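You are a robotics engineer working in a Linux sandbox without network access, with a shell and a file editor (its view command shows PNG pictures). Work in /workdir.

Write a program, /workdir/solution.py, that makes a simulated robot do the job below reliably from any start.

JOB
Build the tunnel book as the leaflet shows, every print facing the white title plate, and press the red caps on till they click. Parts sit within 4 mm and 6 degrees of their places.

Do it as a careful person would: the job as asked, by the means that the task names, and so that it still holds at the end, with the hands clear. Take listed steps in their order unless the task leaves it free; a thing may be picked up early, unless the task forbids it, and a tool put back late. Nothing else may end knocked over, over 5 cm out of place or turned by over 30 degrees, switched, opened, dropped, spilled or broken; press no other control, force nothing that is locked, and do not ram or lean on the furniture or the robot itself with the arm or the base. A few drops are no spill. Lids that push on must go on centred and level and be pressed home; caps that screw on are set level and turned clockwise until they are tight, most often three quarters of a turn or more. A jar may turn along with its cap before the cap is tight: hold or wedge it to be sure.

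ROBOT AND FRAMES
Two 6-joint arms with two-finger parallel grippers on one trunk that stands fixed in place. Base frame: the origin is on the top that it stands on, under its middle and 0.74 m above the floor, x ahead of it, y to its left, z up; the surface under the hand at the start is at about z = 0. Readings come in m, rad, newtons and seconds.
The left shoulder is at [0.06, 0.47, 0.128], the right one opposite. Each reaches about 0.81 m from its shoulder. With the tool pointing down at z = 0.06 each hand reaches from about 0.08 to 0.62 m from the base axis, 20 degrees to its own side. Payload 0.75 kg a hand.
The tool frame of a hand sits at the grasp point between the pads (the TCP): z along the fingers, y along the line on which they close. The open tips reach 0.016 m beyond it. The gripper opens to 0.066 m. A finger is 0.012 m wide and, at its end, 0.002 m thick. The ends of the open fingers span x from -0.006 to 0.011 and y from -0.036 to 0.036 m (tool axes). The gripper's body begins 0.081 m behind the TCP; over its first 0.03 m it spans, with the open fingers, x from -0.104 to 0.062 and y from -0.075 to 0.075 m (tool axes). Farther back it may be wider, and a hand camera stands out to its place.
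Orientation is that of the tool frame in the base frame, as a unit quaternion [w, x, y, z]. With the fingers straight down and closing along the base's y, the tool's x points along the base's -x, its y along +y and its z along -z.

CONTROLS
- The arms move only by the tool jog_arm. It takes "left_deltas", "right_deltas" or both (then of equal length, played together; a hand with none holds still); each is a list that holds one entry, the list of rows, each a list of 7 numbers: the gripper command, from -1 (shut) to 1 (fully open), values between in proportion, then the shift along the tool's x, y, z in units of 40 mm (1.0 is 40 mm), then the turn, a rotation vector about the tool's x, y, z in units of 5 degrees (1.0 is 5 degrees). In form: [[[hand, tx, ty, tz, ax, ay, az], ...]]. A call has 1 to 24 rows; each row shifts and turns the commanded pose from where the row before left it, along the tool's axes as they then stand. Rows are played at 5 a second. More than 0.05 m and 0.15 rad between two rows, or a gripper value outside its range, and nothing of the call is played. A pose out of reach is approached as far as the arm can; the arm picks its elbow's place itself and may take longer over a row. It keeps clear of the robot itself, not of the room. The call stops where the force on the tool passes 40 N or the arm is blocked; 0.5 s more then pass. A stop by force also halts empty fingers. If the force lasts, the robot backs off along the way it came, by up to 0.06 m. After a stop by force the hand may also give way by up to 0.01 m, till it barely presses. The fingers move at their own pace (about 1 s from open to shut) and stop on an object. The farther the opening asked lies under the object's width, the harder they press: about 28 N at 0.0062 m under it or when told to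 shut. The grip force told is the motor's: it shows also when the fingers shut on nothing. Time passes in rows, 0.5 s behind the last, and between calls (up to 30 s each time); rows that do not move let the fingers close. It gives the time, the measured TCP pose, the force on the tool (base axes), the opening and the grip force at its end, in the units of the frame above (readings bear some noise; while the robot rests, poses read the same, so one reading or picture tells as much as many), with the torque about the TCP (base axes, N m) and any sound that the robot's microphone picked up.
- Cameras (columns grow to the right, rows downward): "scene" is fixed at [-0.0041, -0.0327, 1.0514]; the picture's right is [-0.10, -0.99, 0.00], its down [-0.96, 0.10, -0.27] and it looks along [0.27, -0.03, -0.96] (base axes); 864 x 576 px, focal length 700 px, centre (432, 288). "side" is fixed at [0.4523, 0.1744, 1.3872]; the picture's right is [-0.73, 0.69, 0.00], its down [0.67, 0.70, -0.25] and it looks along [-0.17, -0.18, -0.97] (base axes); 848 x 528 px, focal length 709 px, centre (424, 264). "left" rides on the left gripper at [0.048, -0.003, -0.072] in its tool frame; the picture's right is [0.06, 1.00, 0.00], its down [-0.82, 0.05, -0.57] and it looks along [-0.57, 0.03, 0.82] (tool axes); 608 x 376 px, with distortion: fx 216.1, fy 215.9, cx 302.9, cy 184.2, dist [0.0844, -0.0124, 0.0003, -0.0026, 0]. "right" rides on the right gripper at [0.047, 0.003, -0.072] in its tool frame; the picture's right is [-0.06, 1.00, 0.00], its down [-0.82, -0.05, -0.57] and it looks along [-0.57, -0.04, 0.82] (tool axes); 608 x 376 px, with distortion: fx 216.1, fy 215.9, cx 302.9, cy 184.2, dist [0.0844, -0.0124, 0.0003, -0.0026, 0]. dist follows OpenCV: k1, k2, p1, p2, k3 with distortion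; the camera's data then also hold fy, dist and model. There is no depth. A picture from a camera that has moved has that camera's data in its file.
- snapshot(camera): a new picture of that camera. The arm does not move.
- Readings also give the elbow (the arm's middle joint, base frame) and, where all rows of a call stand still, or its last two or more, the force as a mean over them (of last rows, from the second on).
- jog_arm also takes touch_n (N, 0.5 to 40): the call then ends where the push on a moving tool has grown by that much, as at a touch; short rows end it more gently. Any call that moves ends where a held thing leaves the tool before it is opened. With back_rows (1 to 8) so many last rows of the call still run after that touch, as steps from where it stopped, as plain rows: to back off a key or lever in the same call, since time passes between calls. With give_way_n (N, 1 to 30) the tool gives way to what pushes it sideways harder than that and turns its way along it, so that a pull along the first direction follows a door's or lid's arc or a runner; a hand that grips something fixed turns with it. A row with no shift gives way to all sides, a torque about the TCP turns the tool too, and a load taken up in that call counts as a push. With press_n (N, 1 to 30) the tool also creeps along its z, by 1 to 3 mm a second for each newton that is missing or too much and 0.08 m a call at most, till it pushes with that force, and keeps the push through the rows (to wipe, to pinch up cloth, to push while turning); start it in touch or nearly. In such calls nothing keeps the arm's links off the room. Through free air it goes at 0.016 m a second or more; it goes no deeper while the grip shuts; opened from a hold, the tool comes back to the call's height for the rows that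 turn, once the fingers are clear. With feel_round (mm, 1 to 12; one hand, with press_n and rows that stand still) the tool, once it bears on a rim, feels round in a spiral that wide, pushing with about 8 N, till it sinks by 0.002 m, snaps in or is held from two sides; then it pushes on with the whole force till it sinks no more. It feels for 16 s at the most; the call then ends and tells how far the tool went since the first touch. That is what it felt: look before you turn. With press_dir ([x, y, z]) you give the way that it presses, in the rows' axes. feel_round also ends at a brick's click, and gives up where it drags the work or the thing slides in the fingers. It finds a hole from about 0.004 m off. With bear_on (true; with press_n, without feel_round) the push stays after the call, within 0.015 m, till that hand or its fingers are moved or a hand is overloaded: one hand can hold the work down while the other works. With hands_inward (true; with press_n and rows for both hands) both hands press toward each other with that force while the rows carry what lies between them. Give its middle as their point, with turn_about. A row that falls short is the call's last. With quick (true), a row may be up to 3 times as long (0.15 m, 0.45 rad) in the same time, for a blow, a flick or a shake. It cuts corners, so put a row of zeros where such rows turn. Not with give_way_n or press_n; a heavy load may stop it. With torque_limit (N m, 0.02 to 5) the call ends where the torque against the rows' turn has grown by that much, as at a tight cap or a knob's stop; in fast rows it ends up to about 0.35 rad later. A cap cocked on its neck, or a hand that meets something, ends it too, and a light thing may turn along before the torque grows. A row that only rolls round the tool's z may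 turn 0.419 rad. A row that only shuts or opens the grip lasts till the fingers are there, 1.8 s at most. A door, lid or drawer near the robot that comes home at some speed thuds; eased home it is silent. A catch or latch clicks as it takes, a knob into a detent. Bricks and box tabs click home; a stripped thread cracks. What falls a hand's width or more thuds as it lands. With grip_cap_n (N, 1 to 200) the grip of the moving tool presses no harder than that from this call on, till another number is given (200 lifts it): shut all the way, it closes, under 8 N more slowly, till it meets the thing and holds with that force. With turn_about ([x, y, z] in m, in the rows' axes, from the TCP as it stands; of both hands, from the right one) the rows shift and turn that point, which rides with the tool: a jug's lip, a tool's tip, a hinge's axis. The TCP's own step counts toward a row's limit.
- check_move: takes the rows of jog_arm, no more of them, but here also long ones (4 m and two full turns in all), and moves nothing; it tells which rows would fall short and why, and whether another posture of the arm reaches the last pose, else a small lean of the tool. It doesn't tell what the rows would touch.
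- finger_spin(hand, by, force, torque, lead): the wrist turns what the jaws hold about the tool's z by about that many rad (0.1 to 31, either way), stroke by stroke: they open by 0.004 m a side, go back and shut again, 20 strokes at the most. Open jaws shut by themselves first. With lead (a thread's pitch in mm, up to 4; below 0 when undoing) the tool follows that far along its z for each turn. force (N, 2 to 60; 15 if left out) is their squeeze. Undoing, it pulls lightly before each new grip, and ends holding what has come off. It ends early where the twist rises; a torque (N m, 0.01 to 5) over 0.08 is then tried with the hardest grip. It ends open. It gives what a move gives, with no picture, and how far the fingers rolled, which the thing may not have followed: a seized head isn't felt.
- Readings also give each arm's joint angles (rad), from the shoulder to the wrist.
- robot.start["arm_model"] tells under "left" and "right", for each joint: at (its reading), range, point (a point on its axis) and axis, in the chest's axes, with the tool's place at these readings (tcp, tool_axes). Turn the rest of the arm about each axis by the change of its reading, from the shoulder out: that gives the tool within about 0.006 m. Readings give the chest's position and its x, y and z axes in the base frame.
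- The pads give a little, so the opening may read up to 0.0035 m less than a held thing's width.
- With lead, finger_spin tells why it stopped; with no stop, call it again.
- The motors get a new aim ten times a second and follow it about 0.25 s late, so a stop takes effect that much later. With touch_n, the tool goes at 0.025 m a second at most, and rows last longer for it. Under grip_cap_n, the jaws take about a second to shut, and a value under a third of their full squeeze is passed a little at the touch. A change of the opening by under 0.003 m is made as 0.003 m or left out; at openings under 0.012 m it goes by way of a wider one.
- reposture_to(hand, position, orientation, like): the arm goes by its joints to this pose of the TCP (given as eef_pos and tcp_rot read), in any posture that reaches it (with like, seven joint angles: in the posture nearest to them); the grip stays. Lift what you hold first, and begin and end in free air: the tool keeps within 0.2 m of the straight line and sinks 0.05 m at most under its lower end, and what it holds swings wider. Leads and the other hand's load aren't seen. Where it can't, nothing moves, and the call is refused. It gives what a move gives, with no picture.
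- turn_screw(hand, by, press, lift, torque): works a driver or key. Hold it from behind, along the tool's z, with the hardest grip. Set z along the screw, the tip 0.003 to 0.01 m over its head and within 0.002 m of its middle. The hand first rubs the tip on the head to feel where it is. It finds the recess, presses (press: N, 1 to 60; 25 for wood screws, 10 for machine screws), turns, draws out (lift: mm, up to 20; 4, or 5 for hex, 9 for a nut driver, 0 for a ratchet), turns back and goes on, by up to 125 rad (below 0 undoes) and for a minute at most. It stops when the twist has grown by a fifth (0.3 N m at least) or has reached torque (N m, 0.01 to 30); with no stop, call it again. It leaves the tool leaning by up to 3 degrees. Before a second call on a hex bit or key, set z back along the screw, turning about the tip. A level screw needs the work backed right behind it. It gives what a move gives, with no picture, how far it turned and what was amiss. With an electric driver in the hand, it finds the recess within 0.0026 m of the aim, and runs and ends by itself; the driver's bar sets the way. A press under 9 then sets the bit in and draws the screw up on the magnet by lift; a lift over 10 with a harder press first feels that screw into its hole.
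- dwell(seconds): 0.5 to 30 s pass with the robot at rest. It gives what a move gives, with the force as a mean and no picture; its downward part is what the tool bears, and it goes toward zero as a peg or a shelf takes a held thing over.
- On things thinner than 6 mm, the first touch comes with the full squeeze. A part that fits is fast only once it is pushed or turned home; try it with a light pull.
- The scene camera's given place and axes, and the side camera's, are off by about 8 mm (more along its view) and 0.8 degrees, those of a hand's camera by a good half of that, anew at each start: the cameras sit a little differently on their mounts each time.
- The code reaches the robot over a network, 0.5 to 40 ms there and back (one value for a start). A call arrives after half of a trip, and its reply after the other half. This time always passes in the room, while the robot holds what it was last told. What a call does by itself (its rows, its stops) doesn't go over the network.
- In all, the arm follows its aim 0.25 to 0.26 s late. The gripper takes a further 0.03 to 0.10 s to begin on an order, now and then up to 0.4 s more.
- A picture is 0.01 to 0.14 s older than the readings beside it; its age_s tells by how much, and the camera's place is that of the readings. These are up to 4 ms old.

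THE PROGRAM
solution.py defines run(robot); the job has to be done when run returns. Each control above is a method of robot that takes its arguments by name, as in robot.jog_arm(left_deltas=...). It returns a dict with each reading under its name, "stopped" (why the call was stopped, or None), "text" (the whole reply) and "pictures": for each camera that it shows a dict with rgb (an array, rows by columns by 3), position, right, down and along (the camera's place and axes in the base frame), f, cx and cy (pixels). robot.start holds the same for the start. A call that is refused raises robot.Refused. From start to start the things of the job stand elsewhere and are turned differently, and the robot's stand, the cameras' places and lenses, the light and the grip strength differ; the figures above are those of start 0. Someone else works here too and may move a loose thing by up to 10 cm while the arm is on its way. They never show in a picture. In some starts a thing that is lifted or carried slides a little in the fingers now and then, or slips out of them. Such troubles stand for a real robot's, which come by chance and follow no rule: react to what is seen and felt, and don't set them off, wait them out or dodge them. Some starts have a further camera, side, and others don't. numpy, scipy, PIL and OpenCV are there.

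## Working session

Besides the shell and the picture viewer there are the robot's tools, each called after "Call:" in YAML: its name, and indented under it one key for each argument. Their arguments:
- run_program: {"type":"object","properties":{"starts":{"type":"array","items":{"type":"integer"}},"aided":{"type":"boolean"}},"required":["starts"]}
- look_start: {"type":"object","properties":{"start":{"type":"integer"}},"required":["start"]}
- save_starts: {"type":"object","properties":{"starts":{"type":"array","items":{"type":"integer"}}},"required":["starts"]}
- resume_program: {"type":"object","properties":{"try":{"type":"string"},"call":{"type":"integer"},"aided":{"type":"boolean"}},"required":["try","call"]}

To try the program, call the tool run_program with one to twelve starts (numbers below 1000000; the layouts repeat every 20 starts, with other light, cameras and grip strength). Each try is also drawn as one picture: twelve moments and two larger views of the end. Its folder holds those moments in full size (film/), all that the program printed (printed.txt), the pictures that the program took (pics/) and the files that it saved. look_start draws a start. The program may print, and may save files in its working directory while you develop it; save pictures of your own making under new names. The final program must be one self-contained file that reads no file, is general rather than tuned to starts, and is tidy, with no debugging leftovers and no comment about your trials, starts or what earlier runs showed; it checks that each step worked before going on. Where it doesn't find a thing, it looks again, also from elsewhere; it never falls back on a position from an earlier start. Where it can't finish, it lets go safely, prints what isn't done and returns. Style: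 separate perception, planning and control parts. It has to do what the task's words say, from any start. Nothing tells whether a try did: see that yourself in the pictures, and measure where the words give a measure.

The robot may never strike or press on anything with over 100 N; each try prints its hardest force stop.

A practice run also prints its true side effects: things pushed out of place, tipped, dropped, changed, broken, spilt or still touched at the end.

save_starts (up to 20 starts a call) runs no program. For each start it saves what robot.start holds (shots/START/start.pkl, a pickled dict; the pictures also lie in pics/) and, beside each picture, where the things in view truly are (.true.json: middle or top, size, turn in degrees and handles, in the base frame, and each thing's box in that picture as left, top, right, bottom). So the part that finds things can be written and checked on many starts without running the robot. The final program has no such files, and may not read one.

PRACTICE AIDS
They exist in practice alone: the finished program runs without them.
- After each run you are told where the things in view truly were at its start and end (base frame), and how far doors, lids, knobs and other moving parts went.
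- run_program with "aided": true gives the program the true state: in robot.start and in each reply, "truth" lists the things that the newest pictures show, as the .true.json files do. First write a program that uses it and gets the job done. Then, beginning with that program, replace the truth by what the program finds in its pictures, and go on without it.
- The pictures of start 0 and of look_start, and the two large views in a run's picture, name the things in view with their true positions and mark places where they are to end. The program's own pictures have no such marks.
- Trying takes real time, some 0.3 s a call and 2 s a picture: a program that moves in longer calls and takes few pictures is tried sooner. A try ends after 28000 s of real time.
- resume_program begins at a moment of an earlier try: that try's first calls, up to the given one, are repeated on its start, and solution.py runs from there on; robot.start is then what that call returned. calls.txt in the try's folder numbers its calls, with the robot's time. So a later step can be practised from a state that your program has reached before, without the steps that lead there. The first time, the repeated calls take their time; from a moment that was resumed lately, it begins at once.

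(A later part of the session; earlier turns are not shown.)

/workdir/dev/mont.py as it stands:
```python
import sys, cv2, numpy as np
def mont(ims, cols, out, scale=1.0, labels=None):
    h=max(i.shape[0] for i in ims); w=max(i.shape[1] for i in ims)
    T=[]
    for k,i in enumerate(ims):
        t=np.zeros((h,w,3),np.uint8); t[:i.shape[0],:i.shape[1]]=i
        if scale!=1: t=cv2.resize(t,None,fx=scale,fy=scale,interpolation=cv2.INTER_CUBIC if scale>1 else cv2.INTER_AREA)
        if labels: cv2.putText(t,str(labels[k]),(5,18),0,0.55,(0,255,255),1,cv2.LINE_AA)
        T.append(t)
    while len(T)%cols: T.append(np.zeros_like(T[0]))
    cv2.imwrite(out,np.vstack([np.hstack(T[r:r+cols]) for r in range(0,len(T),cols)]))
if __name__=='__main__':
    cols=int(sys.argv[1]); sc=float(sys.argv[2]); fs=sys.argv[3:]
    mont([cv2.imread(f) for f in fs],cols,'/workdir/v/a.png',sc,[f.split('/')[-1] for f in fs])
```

Call:
run_program:
  starts: [0,4,15]
  aided: true

```text
start 0: the program ran to its end; ended at 250 s after 280 calls; force stops 0; side effects: none; picture: runs/004_start0/film.png
truly, at the start (base frame, m): black scene card middle [0.325, 0.2, 0.071], turned -90.0 degrees; green scene card middle [0.445, 0.2, 0.071], turned -90.0 degrees; teal scene card middle [0.245, 0.2, 0.071], turned -90.0 degrees; blue scene card middle [0.365, 0.2, 0.071], turned -90.0 degrees; purple scene card middle [0.285, 0.2, 0.071], turned -90.0 degrees; orange scene card middle [0.405, 0.2, 0.071], turned -90.0 degrees; pillar middle [0.255, -0.18, 0.08], turned 90.0 degrees; pillar middle [0.315, -0.18, 0.08], turned 90.0 degrees; pillar middle [0.375, -0.18, 0.08], turned 90.0 degrees; pillar middle [0.435, -0.18, 0.08], turned 90.0 degrees; top rail middle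 [0.335, -0.302, 0.023], turned -90.0 degrees; top rail middle [0.383, -0.419, 0.019], turned -74.0 degrees; red end cap middle [0.185, -0.273, 0.009], turned 177.0 degrees; red end cap middle [0.159, -0.186, 0.009], turned 9.0 degrees; red end cap middle [0.506, -0.245, 0.027], turned 35.0 degrees; red end cap middle [0.472, -0.088, 0.027], turned 53.0 degrees
truly, at the end (base frame, m): black scene card middle [0.325, 0.2, 0.071], turned -90.0 degrees; green scene card middle [0.445, 0.2, 0.071], turned -90.0 degrees; teal scene card middle [0.245, 0.2, 0.071], turned -90.0 degrees; blue scene card middle [0.365, 0.2, 0.071], turned -90.0 degrees; purple scene card middle [0.285, 0.2, 0.071], turned -90.0 degrees; orange scene card middle [0.405, 0.2, 0.071], turned -90.0 degrees; pillar middle [0.255, -0.18, 0.08], turned 90.0 degrees; pillar middle [0.315, -0.18, 0.08], turned 90.0 degrees; pillar middle [0.375, -0.18, 0.08], turned 90.0 degrees; pillar middle [0.435, -0.18, 0.08], turned 90.0 degrees; top rail middle [0.335, -0.302, 0.023], turned -90.0 degrees; top rail middle [0.383, -0.419, 0.019], turned -74.0 degrees; red end cap middle [0.185, -0.273, 0.009], turned 177.0 degrees; red end cap middle [0.159, -0.186, 0.009], turned 9.0 degrees; red end cap middle [0.506, -0.245, 0.027], turned 35.0 degrees; red end cap middle [0.472, -0.088, 0.027], turned 53.0 degrees
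5] F [-9.1, -14.2, -6.7] open 0.0659 0.0 stop None []
cal right t 212.7 err mm [  1.5   1.8 -10.2] deg [-1.42  0.44  0.19] F [9.6, 13.0, 3.2] open 0.0659 0.0 stop None []
cal right t 214.7 err mm [ 1.2 -1.8  1.3] deg [-0.   -0.47 -0.44] F [-8.1, -11.7, -5.5] open 0.0659 0.0 stop None []
cal right t 216.4 err mm [-0.8 -0.6  2.1] deg [-0.06 -0.47 -0.15] F [-9.9, -12.5, -5.5] open 0.0659 0.0 stop None []
cal right t 217.5 err mm [  3.8  -0.2 -13.6] deg [-1.57  0.72 -0.15] F [13.0, 16.4, 3.0] open 0.0659 0.0 stop None []
cal right t 218.8 err mm [-1.5  0.2  1.6] deg [-0.1  -0.46  0.15] F [-13.1, -15.7, -7.2] open 0.0659 0.0 stop None []
cal right t 220.4 err mm [  2.8   0.7 -12.3] deg [-1.62  0.49 -0.15] F [12.7, 15.7, 3.6] open 0.0659 0.1 stop None []
cal right t 222.9 err mm [  2.1   1.3 -11.5] deg [-1.41  0.72 -0.44] F [10.8, 14.6, 3.3] open 0.0659 0.0 stop None []
cal right t 224.6 err mm [-0.9 -0.5  1.8] deg [-0.07 -0.39  0.32] F [-11.3, -11.7, -5.9] open 0.0659 0.0 stop None []
cal right t 227.4 err mm [ 1.4 -1.5  1.4] deg [-0.24 -0.35  0.1 ] F [-10.6, -14.1, -6.3] open 0.0659 0.0 stop None []
 right t 229.9 err mm [ 0.5 -1.1  1.2] deg [-0.   -0.32  0.  ] F [-10.9, -16.6, -5.9] open 0.0659 0.1 stop None []
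cal right t 231.4 err mm [1.4 1.  6. ] deg [ 0.32 -0.49  0.08] F [1.0, 1.9, 5.0] open 0.0659 0.0 stop None []
cal right t 232.5 err mm [ 0.2 -0.2 -6.2] deg [-0.89  0.24 -0.16] F [7.1, 11.3, 1.8] open 0.0659 0.1 stop None []
cal right t 233.9 err mm [ 1.8 -1.2  1.7] deg [-0.   -0.32  0.  ] F [-9.4, -17.2, -2.4] open 0.0659 0.1 stop None []
 right t 235.4 err mm [  0.8   1.7 -18.2] deg [-1.94  0.97  0.  ] F [-0.2, 0.3, -7.1] open 0.0659 0.0 stop None []
grip right t 237.1 err mm [  1.1   1.9 -16.2] deg [-1.94  0.97  0.  ] F [-2.3, -2.2, -7.3] open 0.05 0.1 stop None []
grip right t 239.0 err mm [  1.2   1.9 -16.2] deg [-1.94  0.81  0.  ] F [4.0, 6.6, -2.9] open 0.0331 0.1 stop None []
grip right t 240.7 err mm [  1.3   1.8 -16.2] deg [-1.94  0.81  0.  ] F [3.5, 6.6, -2.6] open 0.0169 0.0 stop None []
grip right t 242.5 err mm [  1.4   1.7 -16.2] deg [-1.94  0.81  0.  ] F [4.1, 6.4, -2.9] open 0.0061 0.2 stop None []
grip right t 244.0 err mm [  1.5   1.7 -16.2] deg [-2.03  0.73  0.  ] F [4.1, 6.1, -2.1] open 0.0 21.7 stop None []
grip right t 246.3 err mm [  1.9   1.4 -15.8] deg [-1.86  0.57  0.  ] F [3.3, 6.4, -2.8] open 0.0659 0.0 stop None []
 right t 249.8 err mm [ 2.7  2.7 -0.5] deg [-0.11 -0.23 -0.11] F [8.3, 5.8, 3.7] open 0.0659 0.1 stop None []

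start 4: the program ran to its end; ended at 269 s after 280 calls; force stops 0; side effects: none; picture: runs/004_start4/film.png
truly, at the start (base frame, m): black scene card middle [0.275, 0.25, 0.071], turned -90.0 degrees; green scene card middle [0.395, 0.25, 0.071], turned -90.0 degrees; teal scene card middle [0.195, 0.25, 0.071], turned -90.0 degrees; blue scene card middle [0.315, 0.25, 0.071], turned -90.0 degrees; purple scene card middle [0.235, 0.25, 0.071], turned -90.0 degrees; orange scene card middle [0.355, 0.25, 0.071], turned -90.0 degrees; pillar middle [0.205, -0.13, 0.08], turned 90.0 degrees; pillar middle [0.265, -0.13, 0.08], turned 90.0 degrees; pillar middle [0.325, -0.13, 0.08], turned 90.0 degrees; pillar middle [0.385, -0.13, 0.08], turned 90.0 degrees; top rail middle [0.285, -0.252, 0.023], turned -90.0 degrees; top rail middle [0.376, -0.359, 0.023], turned 41.0 degrees; red end cap middle [0.168, -0.22, 0.027], turned -122.0 degrees; red end cap middle [0.109, -0.206, 0.009], turned 86.0 degrees; red end cap middle [0.405, 0.063, 0.027], turned 143.0 degrees; red end cap middle [0.453, 0.021, 0.027], turned -5.0 degrees
truly, at the end (base frame, m): black scene card middle [0.275, 0.25, 0.071], turned -90.0 degrees; green scene card middle [0.395, 0.25, 0.071], turned -90.0 degrees; teal scene card middle [0.195, 0.25, 0.071], turned -90.0 degrees; blue scene card middle [0.315, 0.25, 0.071], turned -90.0 degrees; purple scene card middle [0.235, 0.25, 0.071], turned -90.0 degrees; orange scene card middle [0.355, 0.25, 0.071], turned -90.0 degrees; pillar middle [0.205, -0.13, 0.08], turned 90.0 degrees; pillar middle [0.265, -0.13, 0.08], turned 90.0 degrees; pillar middle [0.325, -0.13, 0.08], turned 90.0 degrees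; pillar middle [0.385, -0.13, 0.08], turned 90.0 degrees; top rail middle [0.285, -0.252, 0.023], turned -90.0 degrees; top rail middle [0.376, -0.359, 0.023], turned 41.0 degrees; red end cap middle [0.168, -0.22, 0.027], turned -122.0 degrees; red end cap middle [0.109, -0.206, 0.009], turned 86.0 degrees; red end cap middle [0.405, 0.063, 0.027], turned 143.0 degrees; red end cap middle [0.453, 0.021, 0.027], turned -5.0 degrees
 [-0.12 -0.26 -0.3 ] F [6.3, 9.7, 6.2] open 0.0659 0.1 stop None []
cal right t 223.1 err mm [ 1.1  0.  -8.2] deg [-1.38  0.35  0.16] F [8.8, 17.0, 3.2] open 0.0659 0.1 stop None []
cal right t 224.5 err mm [ 1.6  1.8 -9.2] deg [-1.16  0.01  0.17] F [7.3, 15.0, 2.1] open 0.0659 0.0 stop None []
cal right t 227.7 err mm [-1.4 -1.3  1.8] deg [-0.23 -0.43 -0.23] F [-1.9, -7.1, -1.2] open 0.0659 0.0 stop None []
cal right t 231.0 err mm [-2.3 -1.2  2.7] deg [-0.22 -0.28  0.35] F [-8.0, -12.9, -4.8] open 0.0659 0.1 stop None []
cal right t 232.2 err mm [-0.7 -1.5  2.6] deg [-0.21 -0.23 -0.22] F [-9.5, -16.5, -7.8] open 0.0659 0.1 stop None []
cal right t 234.4 err mm [ 2.   1.7 -8.2] deg [-1.47  0.01 -0.51] F [8.1, 16.4, 4.8] open 0.0659 0.1 stop None []
cal right t 238.3 err mm [-3.1 -2.8  2.8] deg [-0.26 -0.25  0.26] F [-8.6, -12.4, -4.5] open 0.0659 0.0 stop None []
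cal right t 242.9 err mm [ 0.3 -2.6  2.4] deg [ 0.16 -0.35 -0.35] F [-9.9, -18.5, -8.3] open 0.0659 0.1 stop None []
cal right t 246.3 err mm [  2.    0.7 -11.4] deg [-1.37  0.28  0.29] F [8.7, 16.8, 3.1] open 0.0659 0.0 stop None []
 right t 249.0 err mm [-2.9 -1.8  1.8] deg [-0.   -0.16  0.4 ] F [-10.6, -20.2, -8.2] open 0.0659 0.1 stop None []
cal right t 250.6 err mm [-0.9 -1.4  4.6] deg [ 0.41 -0.41  0.16] F [2.0, 3.8, 5.8] open 0.0659 0.0 stop None []
cal right t 251.8 err mm [-1.3 -1.9 -9.3] deg [-0.97  0.32  0.  ] F [7.7, 15.1, 1.0] open 0.0659 0.1 stop None []
cal right t 253.1 err mm [ 0.5 -2.6  1. ] deg [-0.   -0.32  0.  ] F [-9.1, -20.2, -2.2] open 0.0659 0.0 stop None []
 right t 254.7 err mm [ -1.5   2.3 -15.2] deg [-2.03  0.73  0.  ] F [-2.4, -1.9, -8.0] open 0.0659 0.1 stop None []
grip right t 256.4 err mm [ -1.1   1.7 -14.2] deg [-2.11  0.49  0.  ] F [-1.7, -3.0, -8.2] open 0.05 0.1 stop None []
grip right t 258.2 err mm [ -1.3   1.8 -14.2] deg [-2.11  0.49  0.  ] F [1.7, 4.9, -4.1] open 0.033 0.0 stop None []
grip right t 260.0 err mm [ -1.5   1.9 -14.2] deg [-2.11  0.65  0.  ] F [1.8, 5.1, -4.0] open 0.017 0.1 stop None []
grip right t 261.7 err mm [ -0.8   1.6 -14.1] deg [-2.03  0.73 -0.16] F [0.8, 3.4, -3.9] open 0.0061 0.0 stop None []
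grip right t 263.3 err mm [ -0.2   1.1 -13.9] deg [-2.11  0.49 -0.16] F [-1.6, -2.9, -7.5] open 0.0 25.6 stop None []
grip right t 265.7 err mm [ -0.5   1.3 -13.9] deg [-2.11  0.65 -0.16] F [0.0, -0.9, -7.1] open 0.0659 0.2 stop None []
 right t 269.2 err mm [3.  1.6 0.7] deg [ 0.34 -0.23 -0.34] F [7.0, 6.1, 5.1] open 0.0659 0.1 stop None []

start 15: the program ran to its end; ended at 254 s after 280 calls; force stops 0; side effects: none; picture: runs/004_start15/film.png
truly, at the start (base frame, m): black scene card middle [0.325, 0.15, 0.071], turned -90.0 degrees; green scene card middle [0.445, 0.15, 0.071], turned -90.0 degrees; teal scene card middle [0.245, 0.15, 0.071], turned -90.0 degrees; blue scene card middle [0.365, 0.15, 0.071], turned -90.0 degrees; purple scene card middle [0.285, 0.15, 0.071], turned -90.0 degrees; orange scene card middle [0.405, 0.15, 0.071], turned -90.0 degrees; pillar middle [0.255, -0.23, 0.08], turned 90.0 degrees; pillar middle [0.315, -0.23, 0.08], turned 90.0 degrees; pillar middle [0.375, -0.23, 0.08], turned 90.0 degrees; pillar middle [0.435, -0.23, 0.08], turned 90.0 degrees; top rail middle [0.335, -0.352, 0.023], turned -90.0 degrees; top rail middle [0.335, -0.418, 0.023], turned -90.0 degrees; red end cap middle [0.245, -0.304, 0.027], turned 100.0 degrees; red end cap middle [0.174, -0.26, 0.009], turned -34.0 degrees; red end cap middle [0.509, -0.219, 0.027], turned 149.0 degrees; red end cap middle [0.477, -0.297, 0.027], turned 169.0 degrees
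truly, at the end (base frame, m): black scene card middle [0.325, 0.15, 0.071], turned -90.0 degrees; green scene card middle [0.445, 0.15, 0.071], turned -90.0 degrees; teal scene card middle [0.245, 0.15, 0.071], turned -90.0 degrees; blue scene card middle [0.365, 0.15, 0.071], turned -90.0 degrees; purple scene card middle [0.285, 0.15, 0.071], turned -90.0 degrees; orange scene card middle [0.405, 0.15, 0.071], turned -90.0 degrees; pillar middle [0.255, -0.23, 0.08], turned 90.0 degrees; pillar middle [0.315, -0.23, 0.08], turned 90.0 degrees; pillar middle [0.375, -0.23, 0.08], turned 90.0 degrees; pillar middle [0.435, -0.23, 0.08], turned 90.0 degrees; top rail middle [0.335, -0.352, 0.023], turned -90.0 degrees; top rail middle [0.335, -0.418, 0.023], turned -90.0 degrees; red end cap middle [0.245, -0.304, 0.027], turned 100.0 degrees; red end cap middle [0.174, -0.26, 0.009], turned -34.0 degrees; red end cap middle [0.509, -0.219, 0.027], turned 149.0 degrees; red end cap middle [0.477, -0.297, 0.027], turned 169.0 degrees
mm [ 0.  -1.6  1.1] deg [ 0.09 -0.12 -0.52] F [-7.1, -10.7, -5.8] open 0.066 0.1 stop None []
cal right t 207.9 err mm [-1.2 -0.6  1. ] deg [ 0.07 -0.41 -0.23] F [-11.9, -11.8, -5.6] open 0.066 0.1 stop None []
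cal right t 210.0 err mm [ 0.   2.3 -9.8] deg [-1.12  1.19 -0.1 ] F [10.2, 13.0, 2.6] open 0.066 0.1 stop None []
cal right t 213.0 err mm [ 1.   2.3 -9.8] deg [-1.01  1.1   0.16] F [5.2, 5.5, -2.2] open 0.066 0.1 stop None []
cal right t 214.3 err mm [ 2.2  0.9 -9.8] deg [-1.22  0.6   0.08] F [10.3, 12.9, 3.4] open 0.066 0.1 stop None []
cal right t 216.2 err mm [ 0.1 -1.7  0.8] deg [-0.03  0.05 -0.2 ] F [-8.0, -13.7, -5.8] open 0.066 0.1 stop None []
cal right t 217.8 err mm [ 1.5  1.7 -6. ] deg [-0.64  0.52 -0.23] F [7.5, 8.9, 2.8] open 0.066 0.1 stop None []
cal right t 219.9 err mm [ 1.8  0.9 -7.6] deg [-0.91  0.72 -0.43] F [8.7, 10.5, 1.7] open 0.066 0.1 stop None []
cal right t 223.6 err mm [-0.7 -1.7  0.7] deg [-0.05 -0.14 -0.14] F [-6.5, -11.1, -6.0] open 0.066 0.1 stop None []
cal right t 228.1 err mm [-1.5 -0.1  1.3] deg [-0.14  0.04 -0.13] F [-12.1, -12.1, -7.7] open 0.066 0.1 stop None []
 right t 233.5 err mm [  1.7   0.9 -11.7] deg [-1.38  1.22  0.32] F [9.3, 11.7, 2.2] open 0.066 0.0 stop None []
cal right t 235.0 err mm [0.4 0.1 3.9] deg [ 0.24 -0.08  0.32] F [2.2, 0.8, 4.8] open 0.066 0.1 stop None []
cal right t 236.1 err mm [-0.7  0.2 -1.4] deg [-0.41  0.24  0.16] F [5.4, 6.9, 3.4] open 0.066 0.1 stop None []
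cal right t 237.4 err mm [-0.3 -2.5  0.7] deg [-0.08  0.08  0.16] F [-8.8, -13.5, -2.1] open 0.066 0.0 stop None []
 right t 239.0 err mm [ -1.3   0.5 -15.6] deg [-1.78  1.3   0.16] F [-0.8, 0.4, -8.0] open 0.066 0.1 stop None []
grip right t 240.7 err mm [ -0.9   0.  -15.1] deg [-1.78  1.3   0.16] F [0.2, 1.6, -7.5] open 0.05 0.2 stop None []
grip right t 242.4 err mm [ -0.9   0.  -15.1] deg [-1.78  1.3   0.16] F [1.2, 2.1, -5.6] open 0.033 0.1 stop None []
grip right t 244.3 err mm [ -0.9   0.  -15.1] deg [-1.78  1.3   0.16] F [2.0, 2.3, -4.3] open 0.017 0.1 stop None []
grip right t 246.0 err mm [ -0.9   0.  -15.1] deg [-1.78  1.3   0.16] F [1.6, 2.3, -5.9] open 0.0061 0.1 stop None []
grip right t 247.8 err mm [ -0.9   0.  -15.1] deg [-1.78  1.3   0.16] F [2.0, 2.8, -5.5] open 0.0 26.1 stop None []
grip right t 250.1 err mm [ -0.9   0.  -15.1] deg [-1.78  1.3   0.16] F [1.7, 2.6, -5.7] open 0.066 0.0 stop None []
 right t 253.6 err mm [ 3.3  1.8 -1. ] deg [-0.11  0.34  0.  ] F [7.8, 5.8, 4.4] open 0.066 0.1 stop None []
```

```bash
cd /workdir; python3 -c "
import sys; sys.path.insert(0,'dev')
from cam import *; from kin import *; from lib0 import *
np.set_printoptions(precision=1,suppress=True,linewidth=200)
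L=pickle.load(open('runs/004_start0/log.pkl','rb'))
K={h:Kin(L['start'],h) for h in ['left','right']}
h='left'; prev=None;n=0
for e in L['log']:
    if e['name']=='jog_arm' and h+'_deltas' in e['kw']:
        o=e['out']; q=np.array(o[h+'_joint angles'])[IDX]
        qc,_=K[h].ik(*e['cmd'][h],q)
        if prev is not None and n<68: print(e['tag'][:1],'dq',np.round((q-prev)*1e3).astype(int),'err',np.round((q-qc)*1e3).astype(int), (np.array(o[h+'_eef_pos'])-e['cmd'][h][0])*1e3)
        prev=q;n+=1
"; python3 dev/mont.py 3 1 $(ls runs/004_start0/pics/*left.png | sed -n '2,4p;18p;38,41p;45,46p') runs/004_start0/pics/00[34]_s*.png >/dev/null;  python3 dev/mont.py 3 1 $(ls runs/004_start0/pics/*left.png | sed -n '2,3p;18p;39,41p;44,46p')
```

```text
 dq [ 260  202  -91    0 -110  259] err [ -3 -15   8   4  10  -4] [-2.7  3.8  2.6]
 dq [-89  70 -56 259 -26 675] err [  2 -16   4   1   6  -2] [-3.4  2.   3.8]
c dq [  77  541 -658   54 -276  864] err [ -4 -15  14   2   2  -3] [-1.   4.3  3.2]
c dq [-122 -250  604  448 -279 -642] err [  0  22 -10  -4  10   9] [ 0.7 -1.3 -8.3]
c dq [  28  295 -513 -187  232  200] err [ -4 -14  12   7  -5  -5] [0.1 2.6 3.1]
c dq [  33 -103  152  -83 -352  404] err [-4 28 -5  6  9 -6] [  2.9  -0.6 -14.9]
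c dq [  19   -3   28 -173  179  136] err [ -2  27 -10   3   1   0] [  2.9  -1.8 -10.4]
c dq [ -59  -96   38   12   86 -178] err [ 1 25 -3  3 -6 -3] [  2.4  -2.7 -10.7]
c dq [ 305   70 -187 -152   28  511] err [  1 -10   3  -5  -1  -7] [-0.1  1.8  3.8]
c dq [-183  164  -90  225 -192 -530] err [  3 -10   6  -2   4   4] [-3.   0.9  3.1]
c dq [ 161 -426  574 -350  -93  593] err [ 2 23 -7 -3  0 -4] [ 1.5 -2.6 -7.8]
c dq [-246  349 -433  645  374 -915] err [  6 -15  15  -8  -5   5] [-2.9  1.3  2.4]
c dq [  47  -33  -40 -384  -46  206] err [ 0 28 10  0  5  1] [ -0.1   0.7 -18.9]
c dq [ -47 -194  310   23 -279  355] err [ 1 26 -8  3  6 -4] [  1.2  -2.1 -10.2]
c dq [ 120 -143  105   30  112   66] err [-4 19 -4  1  0 -7] [ 3.1 -1.3 -6.8]
c dq [ -91  574 -838  117  239 -421] err [ 5 -6  0 -5  1 11] [-2.2 -0.3  2.9]
c dq [ 145   -7   70 -180   33  386] err [ 3 32 -5 -6 -6 -4] [  2.4  -3.1 -17.1]
c dq [ -66 -496  775  160 -405  -38] err [ 4 24 -7 -3  8  4] [ -0.4  -2.6 -10.1]
 dq [  -7  329 -433  -45  143 -219] err [  3 -11  10   0  -3   0] [-2.3  1.1  3.1]
s dq [  0   5 -10   0   6   0] err [ 5 -9  6  0  0  2] [-2.8  0.   3.3]
s dq [-4  3 -5  0  1 -1] err [  4 -10   7  -1  -2   2] [-3.   0.   2.4]
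s dq [-3  2 -2  0  2 -2] err [  3 -12  11  -1  -3   2] [-2.7  1.   2.7]
s dq [-2  4 -7  0  5 -2] err [  4 -11   9  -2  -1   1] [-2.   0.9  2.7]
s dq [-3  3 -5  0  2 -2] err [  3 -12  10  -3  -3   1] [-2.5  1.1  2.8]
s dq [-2  5 -7  0  3 -1] err [  4 -10   9  -3  -3   1] [-2.3  0.8  2.9]
s dq [-2  4 -7  0  4  0] err [  4 -10   8  -4  -2   2] [-2.5  0.6  2.8]
s dq [-2  3 -9  0  3 -2] err [  4 -11   6  -4  -2   2] [-2.   0.6  3.1]
s dq [0 0 0 0 0 0] err [ 2 -7 -1 -4  1  0] [-0.6  0.5  3.1]
s dq [0 2 0 0 0 0] err [ 0 -1 -7 -3  4 -1] [0.9 0.5 3.1]
s dq [2 0 3 0 0 0] err [ -1   2 -10  -3   7  -2] [0.9 0.4 1.9]
s dq [ 2  0  9  0 -3  0] err [-1  6 -7 -2  8 -4] [ 1.2  0.2 -1.5]
s dq [ 2  0  7  0 -5  2] err [-2  9 -5 -1  6 -3] [ 1.4  0.5 -3.9]
s dq [3 0 0 0 0 1] err [ -1  13 -11  -1   9  -4] [ 1.3 -0.5 -3.8]
s dq [ 2  0  5  0 -4  2] err [ -2  17 -12   0   8  -3] [ 1.5 -1.1 -5.5]
s dq [ 2  0 13  0 -5  0] err [-2 20 -5  0  6 -5] [ 1.3 -0.1 -9.7]
s dq [ 1  0  8  0 -3  0] err [ 1 25 -4 -1  5 -2] [  0.7  -0.7 -12.9]
s dq [0 0 2 0 0 0] err [  3  29 -10  -3   6   2] [  0.3  -1.9 -13.9]
s dq [ 0 -2  9  0  0 -2] err [ 5 32 -8 -5  8  3] [ -0.5  -2.3 -15.7]
s dq [-1 -3  3  0  0 -3] err [  6  33 -12  -6  10   4] [ -0.4  -2.9 -15.4]
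s dq [-4 -6  9  2 -2 -3] err [  4  32 -10  -6   9   4] [ -0.3  -2.4 -15.4]
s dq [-2 -5  9  2 -4 -6] err [ 3 31 -8 -5  7  1] [ -0.3  -1.8 -15.4]
s dq [-1 -3  7  1 -3 -3] err [ 4 33 -9 -6  6  2] [ -0.2  -2.3 -15.9]
s dq [-2 -7  7  2  0 -4] err [ 4 30 -9 -6  7  1] [ -0.3  -1.9 -15.2]
s dq [0 0 0 0 0 0] err [ 2 26 -2 -4  6 -2] [ -0.3  -0.5 -15.2]
s dq [0 0 0 0 0 0] err [ 0 21  6 -2  4 -6] [ -0.3   1.1 -15.2]
s dq [0 0 0 0 0 4] err [-1 17 13 -1  2 -5] [ -0.5   2.2 -14.8]
s dq [  2   0 -11  -2   0   3] err [-1 12  9 -1  1 -5] [  0.7   1.6 -10.5]
s dq [  1   0 -10  -1   0   4] err [-2  8  6 -1 -1 -5] [ 1.1  1.6 -7.2]
s dq [ 2  0 -4 -2  0  3] err [-2  3  9 -1 -3 -5] [ 0.2  1.6 -5.9]
s dq [  2   0 -10  -2   3   5] err [-2 -1  7 -1 -1 -4] [ 0.1  1.7 -2.1]
s dq [ 2  0 -7  0  2  2] err [-2 -6  7  0 -1 -5] [0.4 2.  0.4]
s dq [ 1  0  0 -2  2  4] err [-1 -5 11  0 -4 -3] [-0.3  1.5 -0.9]
s dq [ 0  0 -5  0  5  0] err [-1 -5 11  1 -3 -5] [-0.5  1.8 -1.3]
s dq [ 0  0 -7 -1  5  3] err [-1 -4  8  1 -2 -5] [-0.   1.2 -0.3]
s dq [ 0  0 -4 -2  4  2] err [-1 -4  8  0 -2 -5] [-0.2  1.4 -1. ]
s dq [ 0  0 -3  0  3  2] err [-1 -4 10  1 -4 -5] [-0.4  1.5 -1.7]
s dq [ 0  0 -6 -2  5  3] err [-1 -3  8  0 -3 -4] [-0.2  1.5 -1.3]
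s dq [ 0  0 -3 -2  4  2] err [-1 -3  9 -1 -4 -5] [-0.2  1.2 -1.6]
s dq [ 0  0 -7  0  7  3] err [-1 -3  7  1 -1 -4] [-0.4  1.2 -1.5]
s dq [0 0 0 0 0 0] err [-1 -3  2 -1  3 -2] [-0.4  1.2  0. ]
s dq [0 0 0 0 0 0] err [-1 -3 -2 -2  8  1] [-0.4  1.1  1.5]
s dq [ 0  0  0  0 -4  0] err [-1 -4 -6 -3  8  3] [-0.   0.8  3.3]
s dq [ 0  0  2  0 -7 -3] err [-1 -4 -9 -4  6  2] [0.8 0.4 4.6]
s dq [ 0  0  3  0 -3 -2] err [ -1  -4 -10  -5   7   2] [0.7 0.6 5.1]
s dq [ 0  0  7  2 -4 -3] err [-1 -5 -7 -4  7  2] [0.6 0.5 4.8]
s dq [ 0  0  4  0 -3 -2] err [-1 -5 -8 -5  8  2] [0.5 0.6 5.4]
s dq [ 0  0  3  2 -3 -4] err [-1 -6 -9 -5 10  0] [0.2 0.6 5.6]
```

View /workdir/v/a.png

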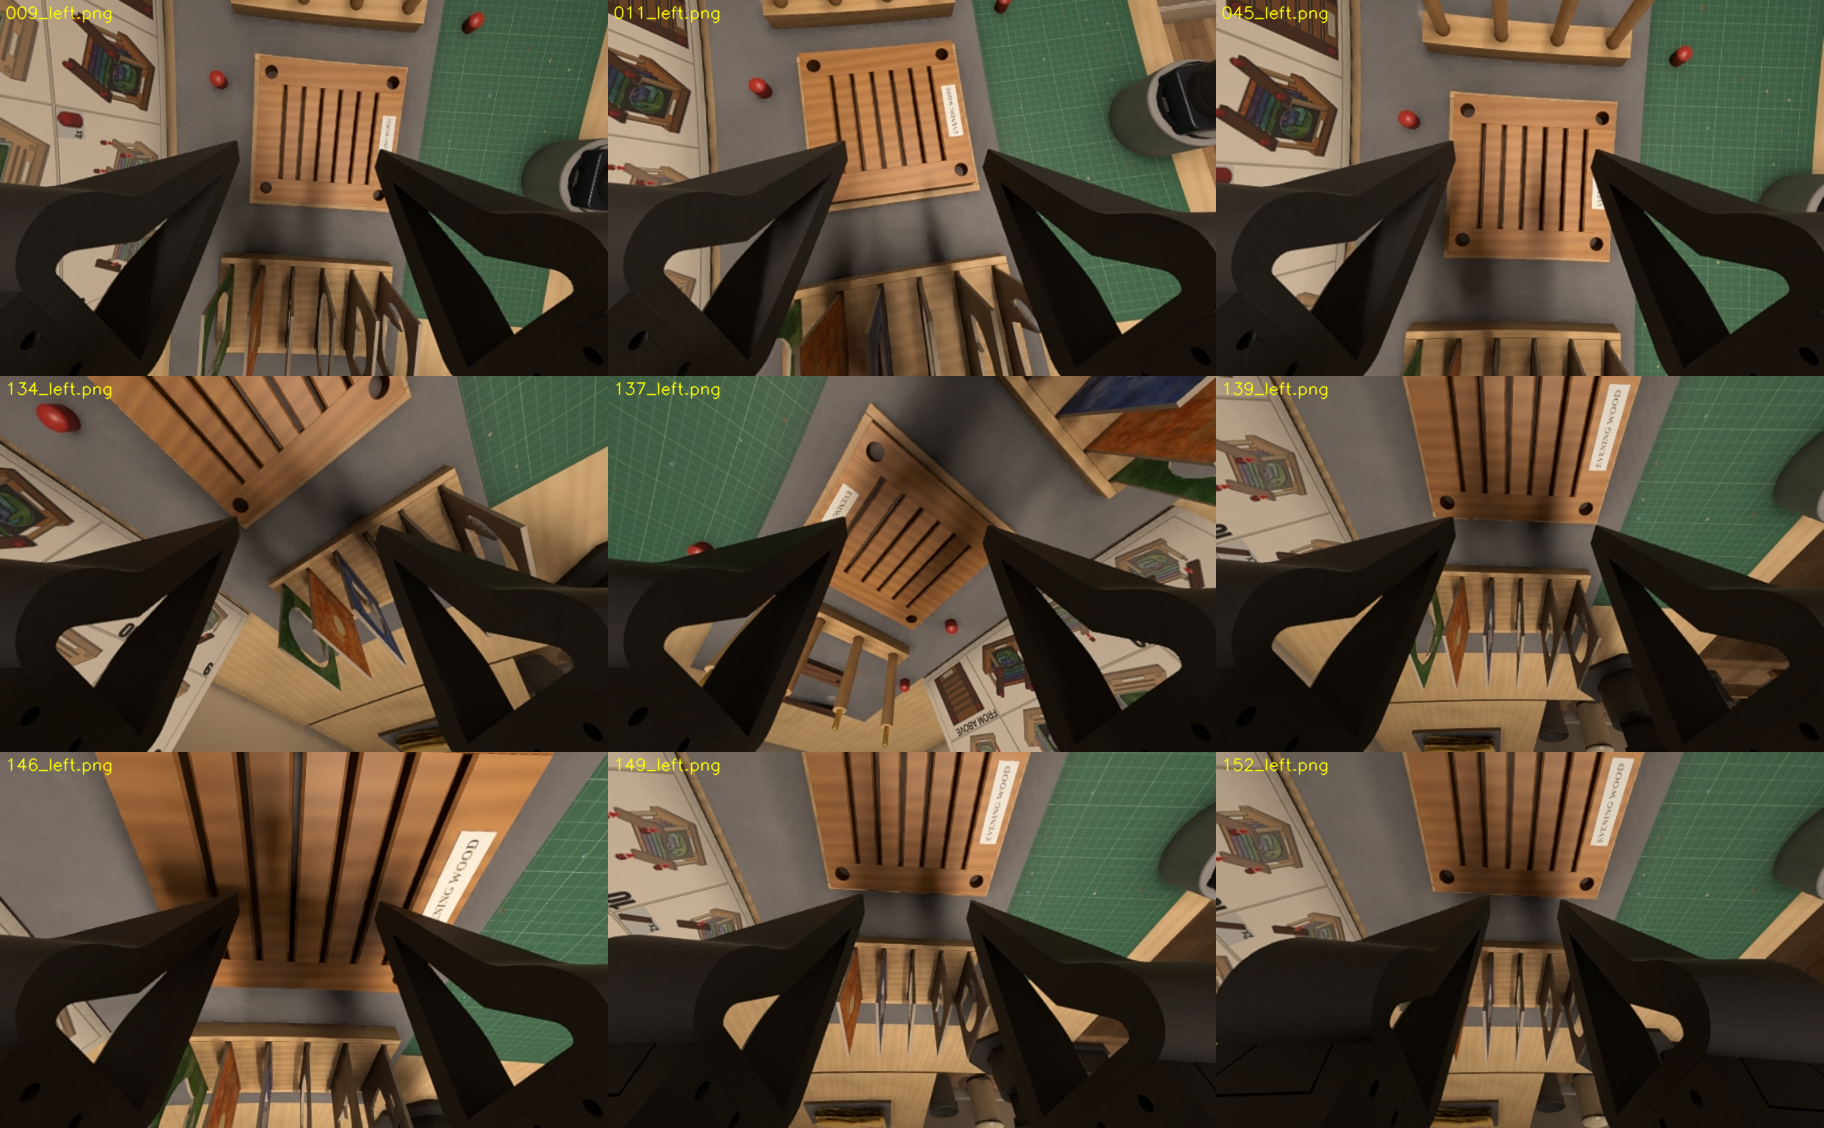

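```bash
cd /workdir; python3 -c "
import cv2,numpy as np,sys
sys.path.insert(0,'dev'); from mont import mont
a=cv2.imread('runs/004_start0/pics/146_left.png')[0:260,90:560]
b=cv2.imread('runs/004_start0/pics/045_left.png')[0:270,200:420]
c=cv2.imread('shots/1/pics/000_scene.png')[210:470,210:500]
mont([cv2.resize(b,None,fx=3.6,fy=3.6,interpolation=cv2.INTER_CUBIC),cv2.resize(c,None,fx=3.3,fy=3.3,interpolation=cv2.INTER_CUBIC)],2,'v/a.png')
"
```

```text
(no output)
```

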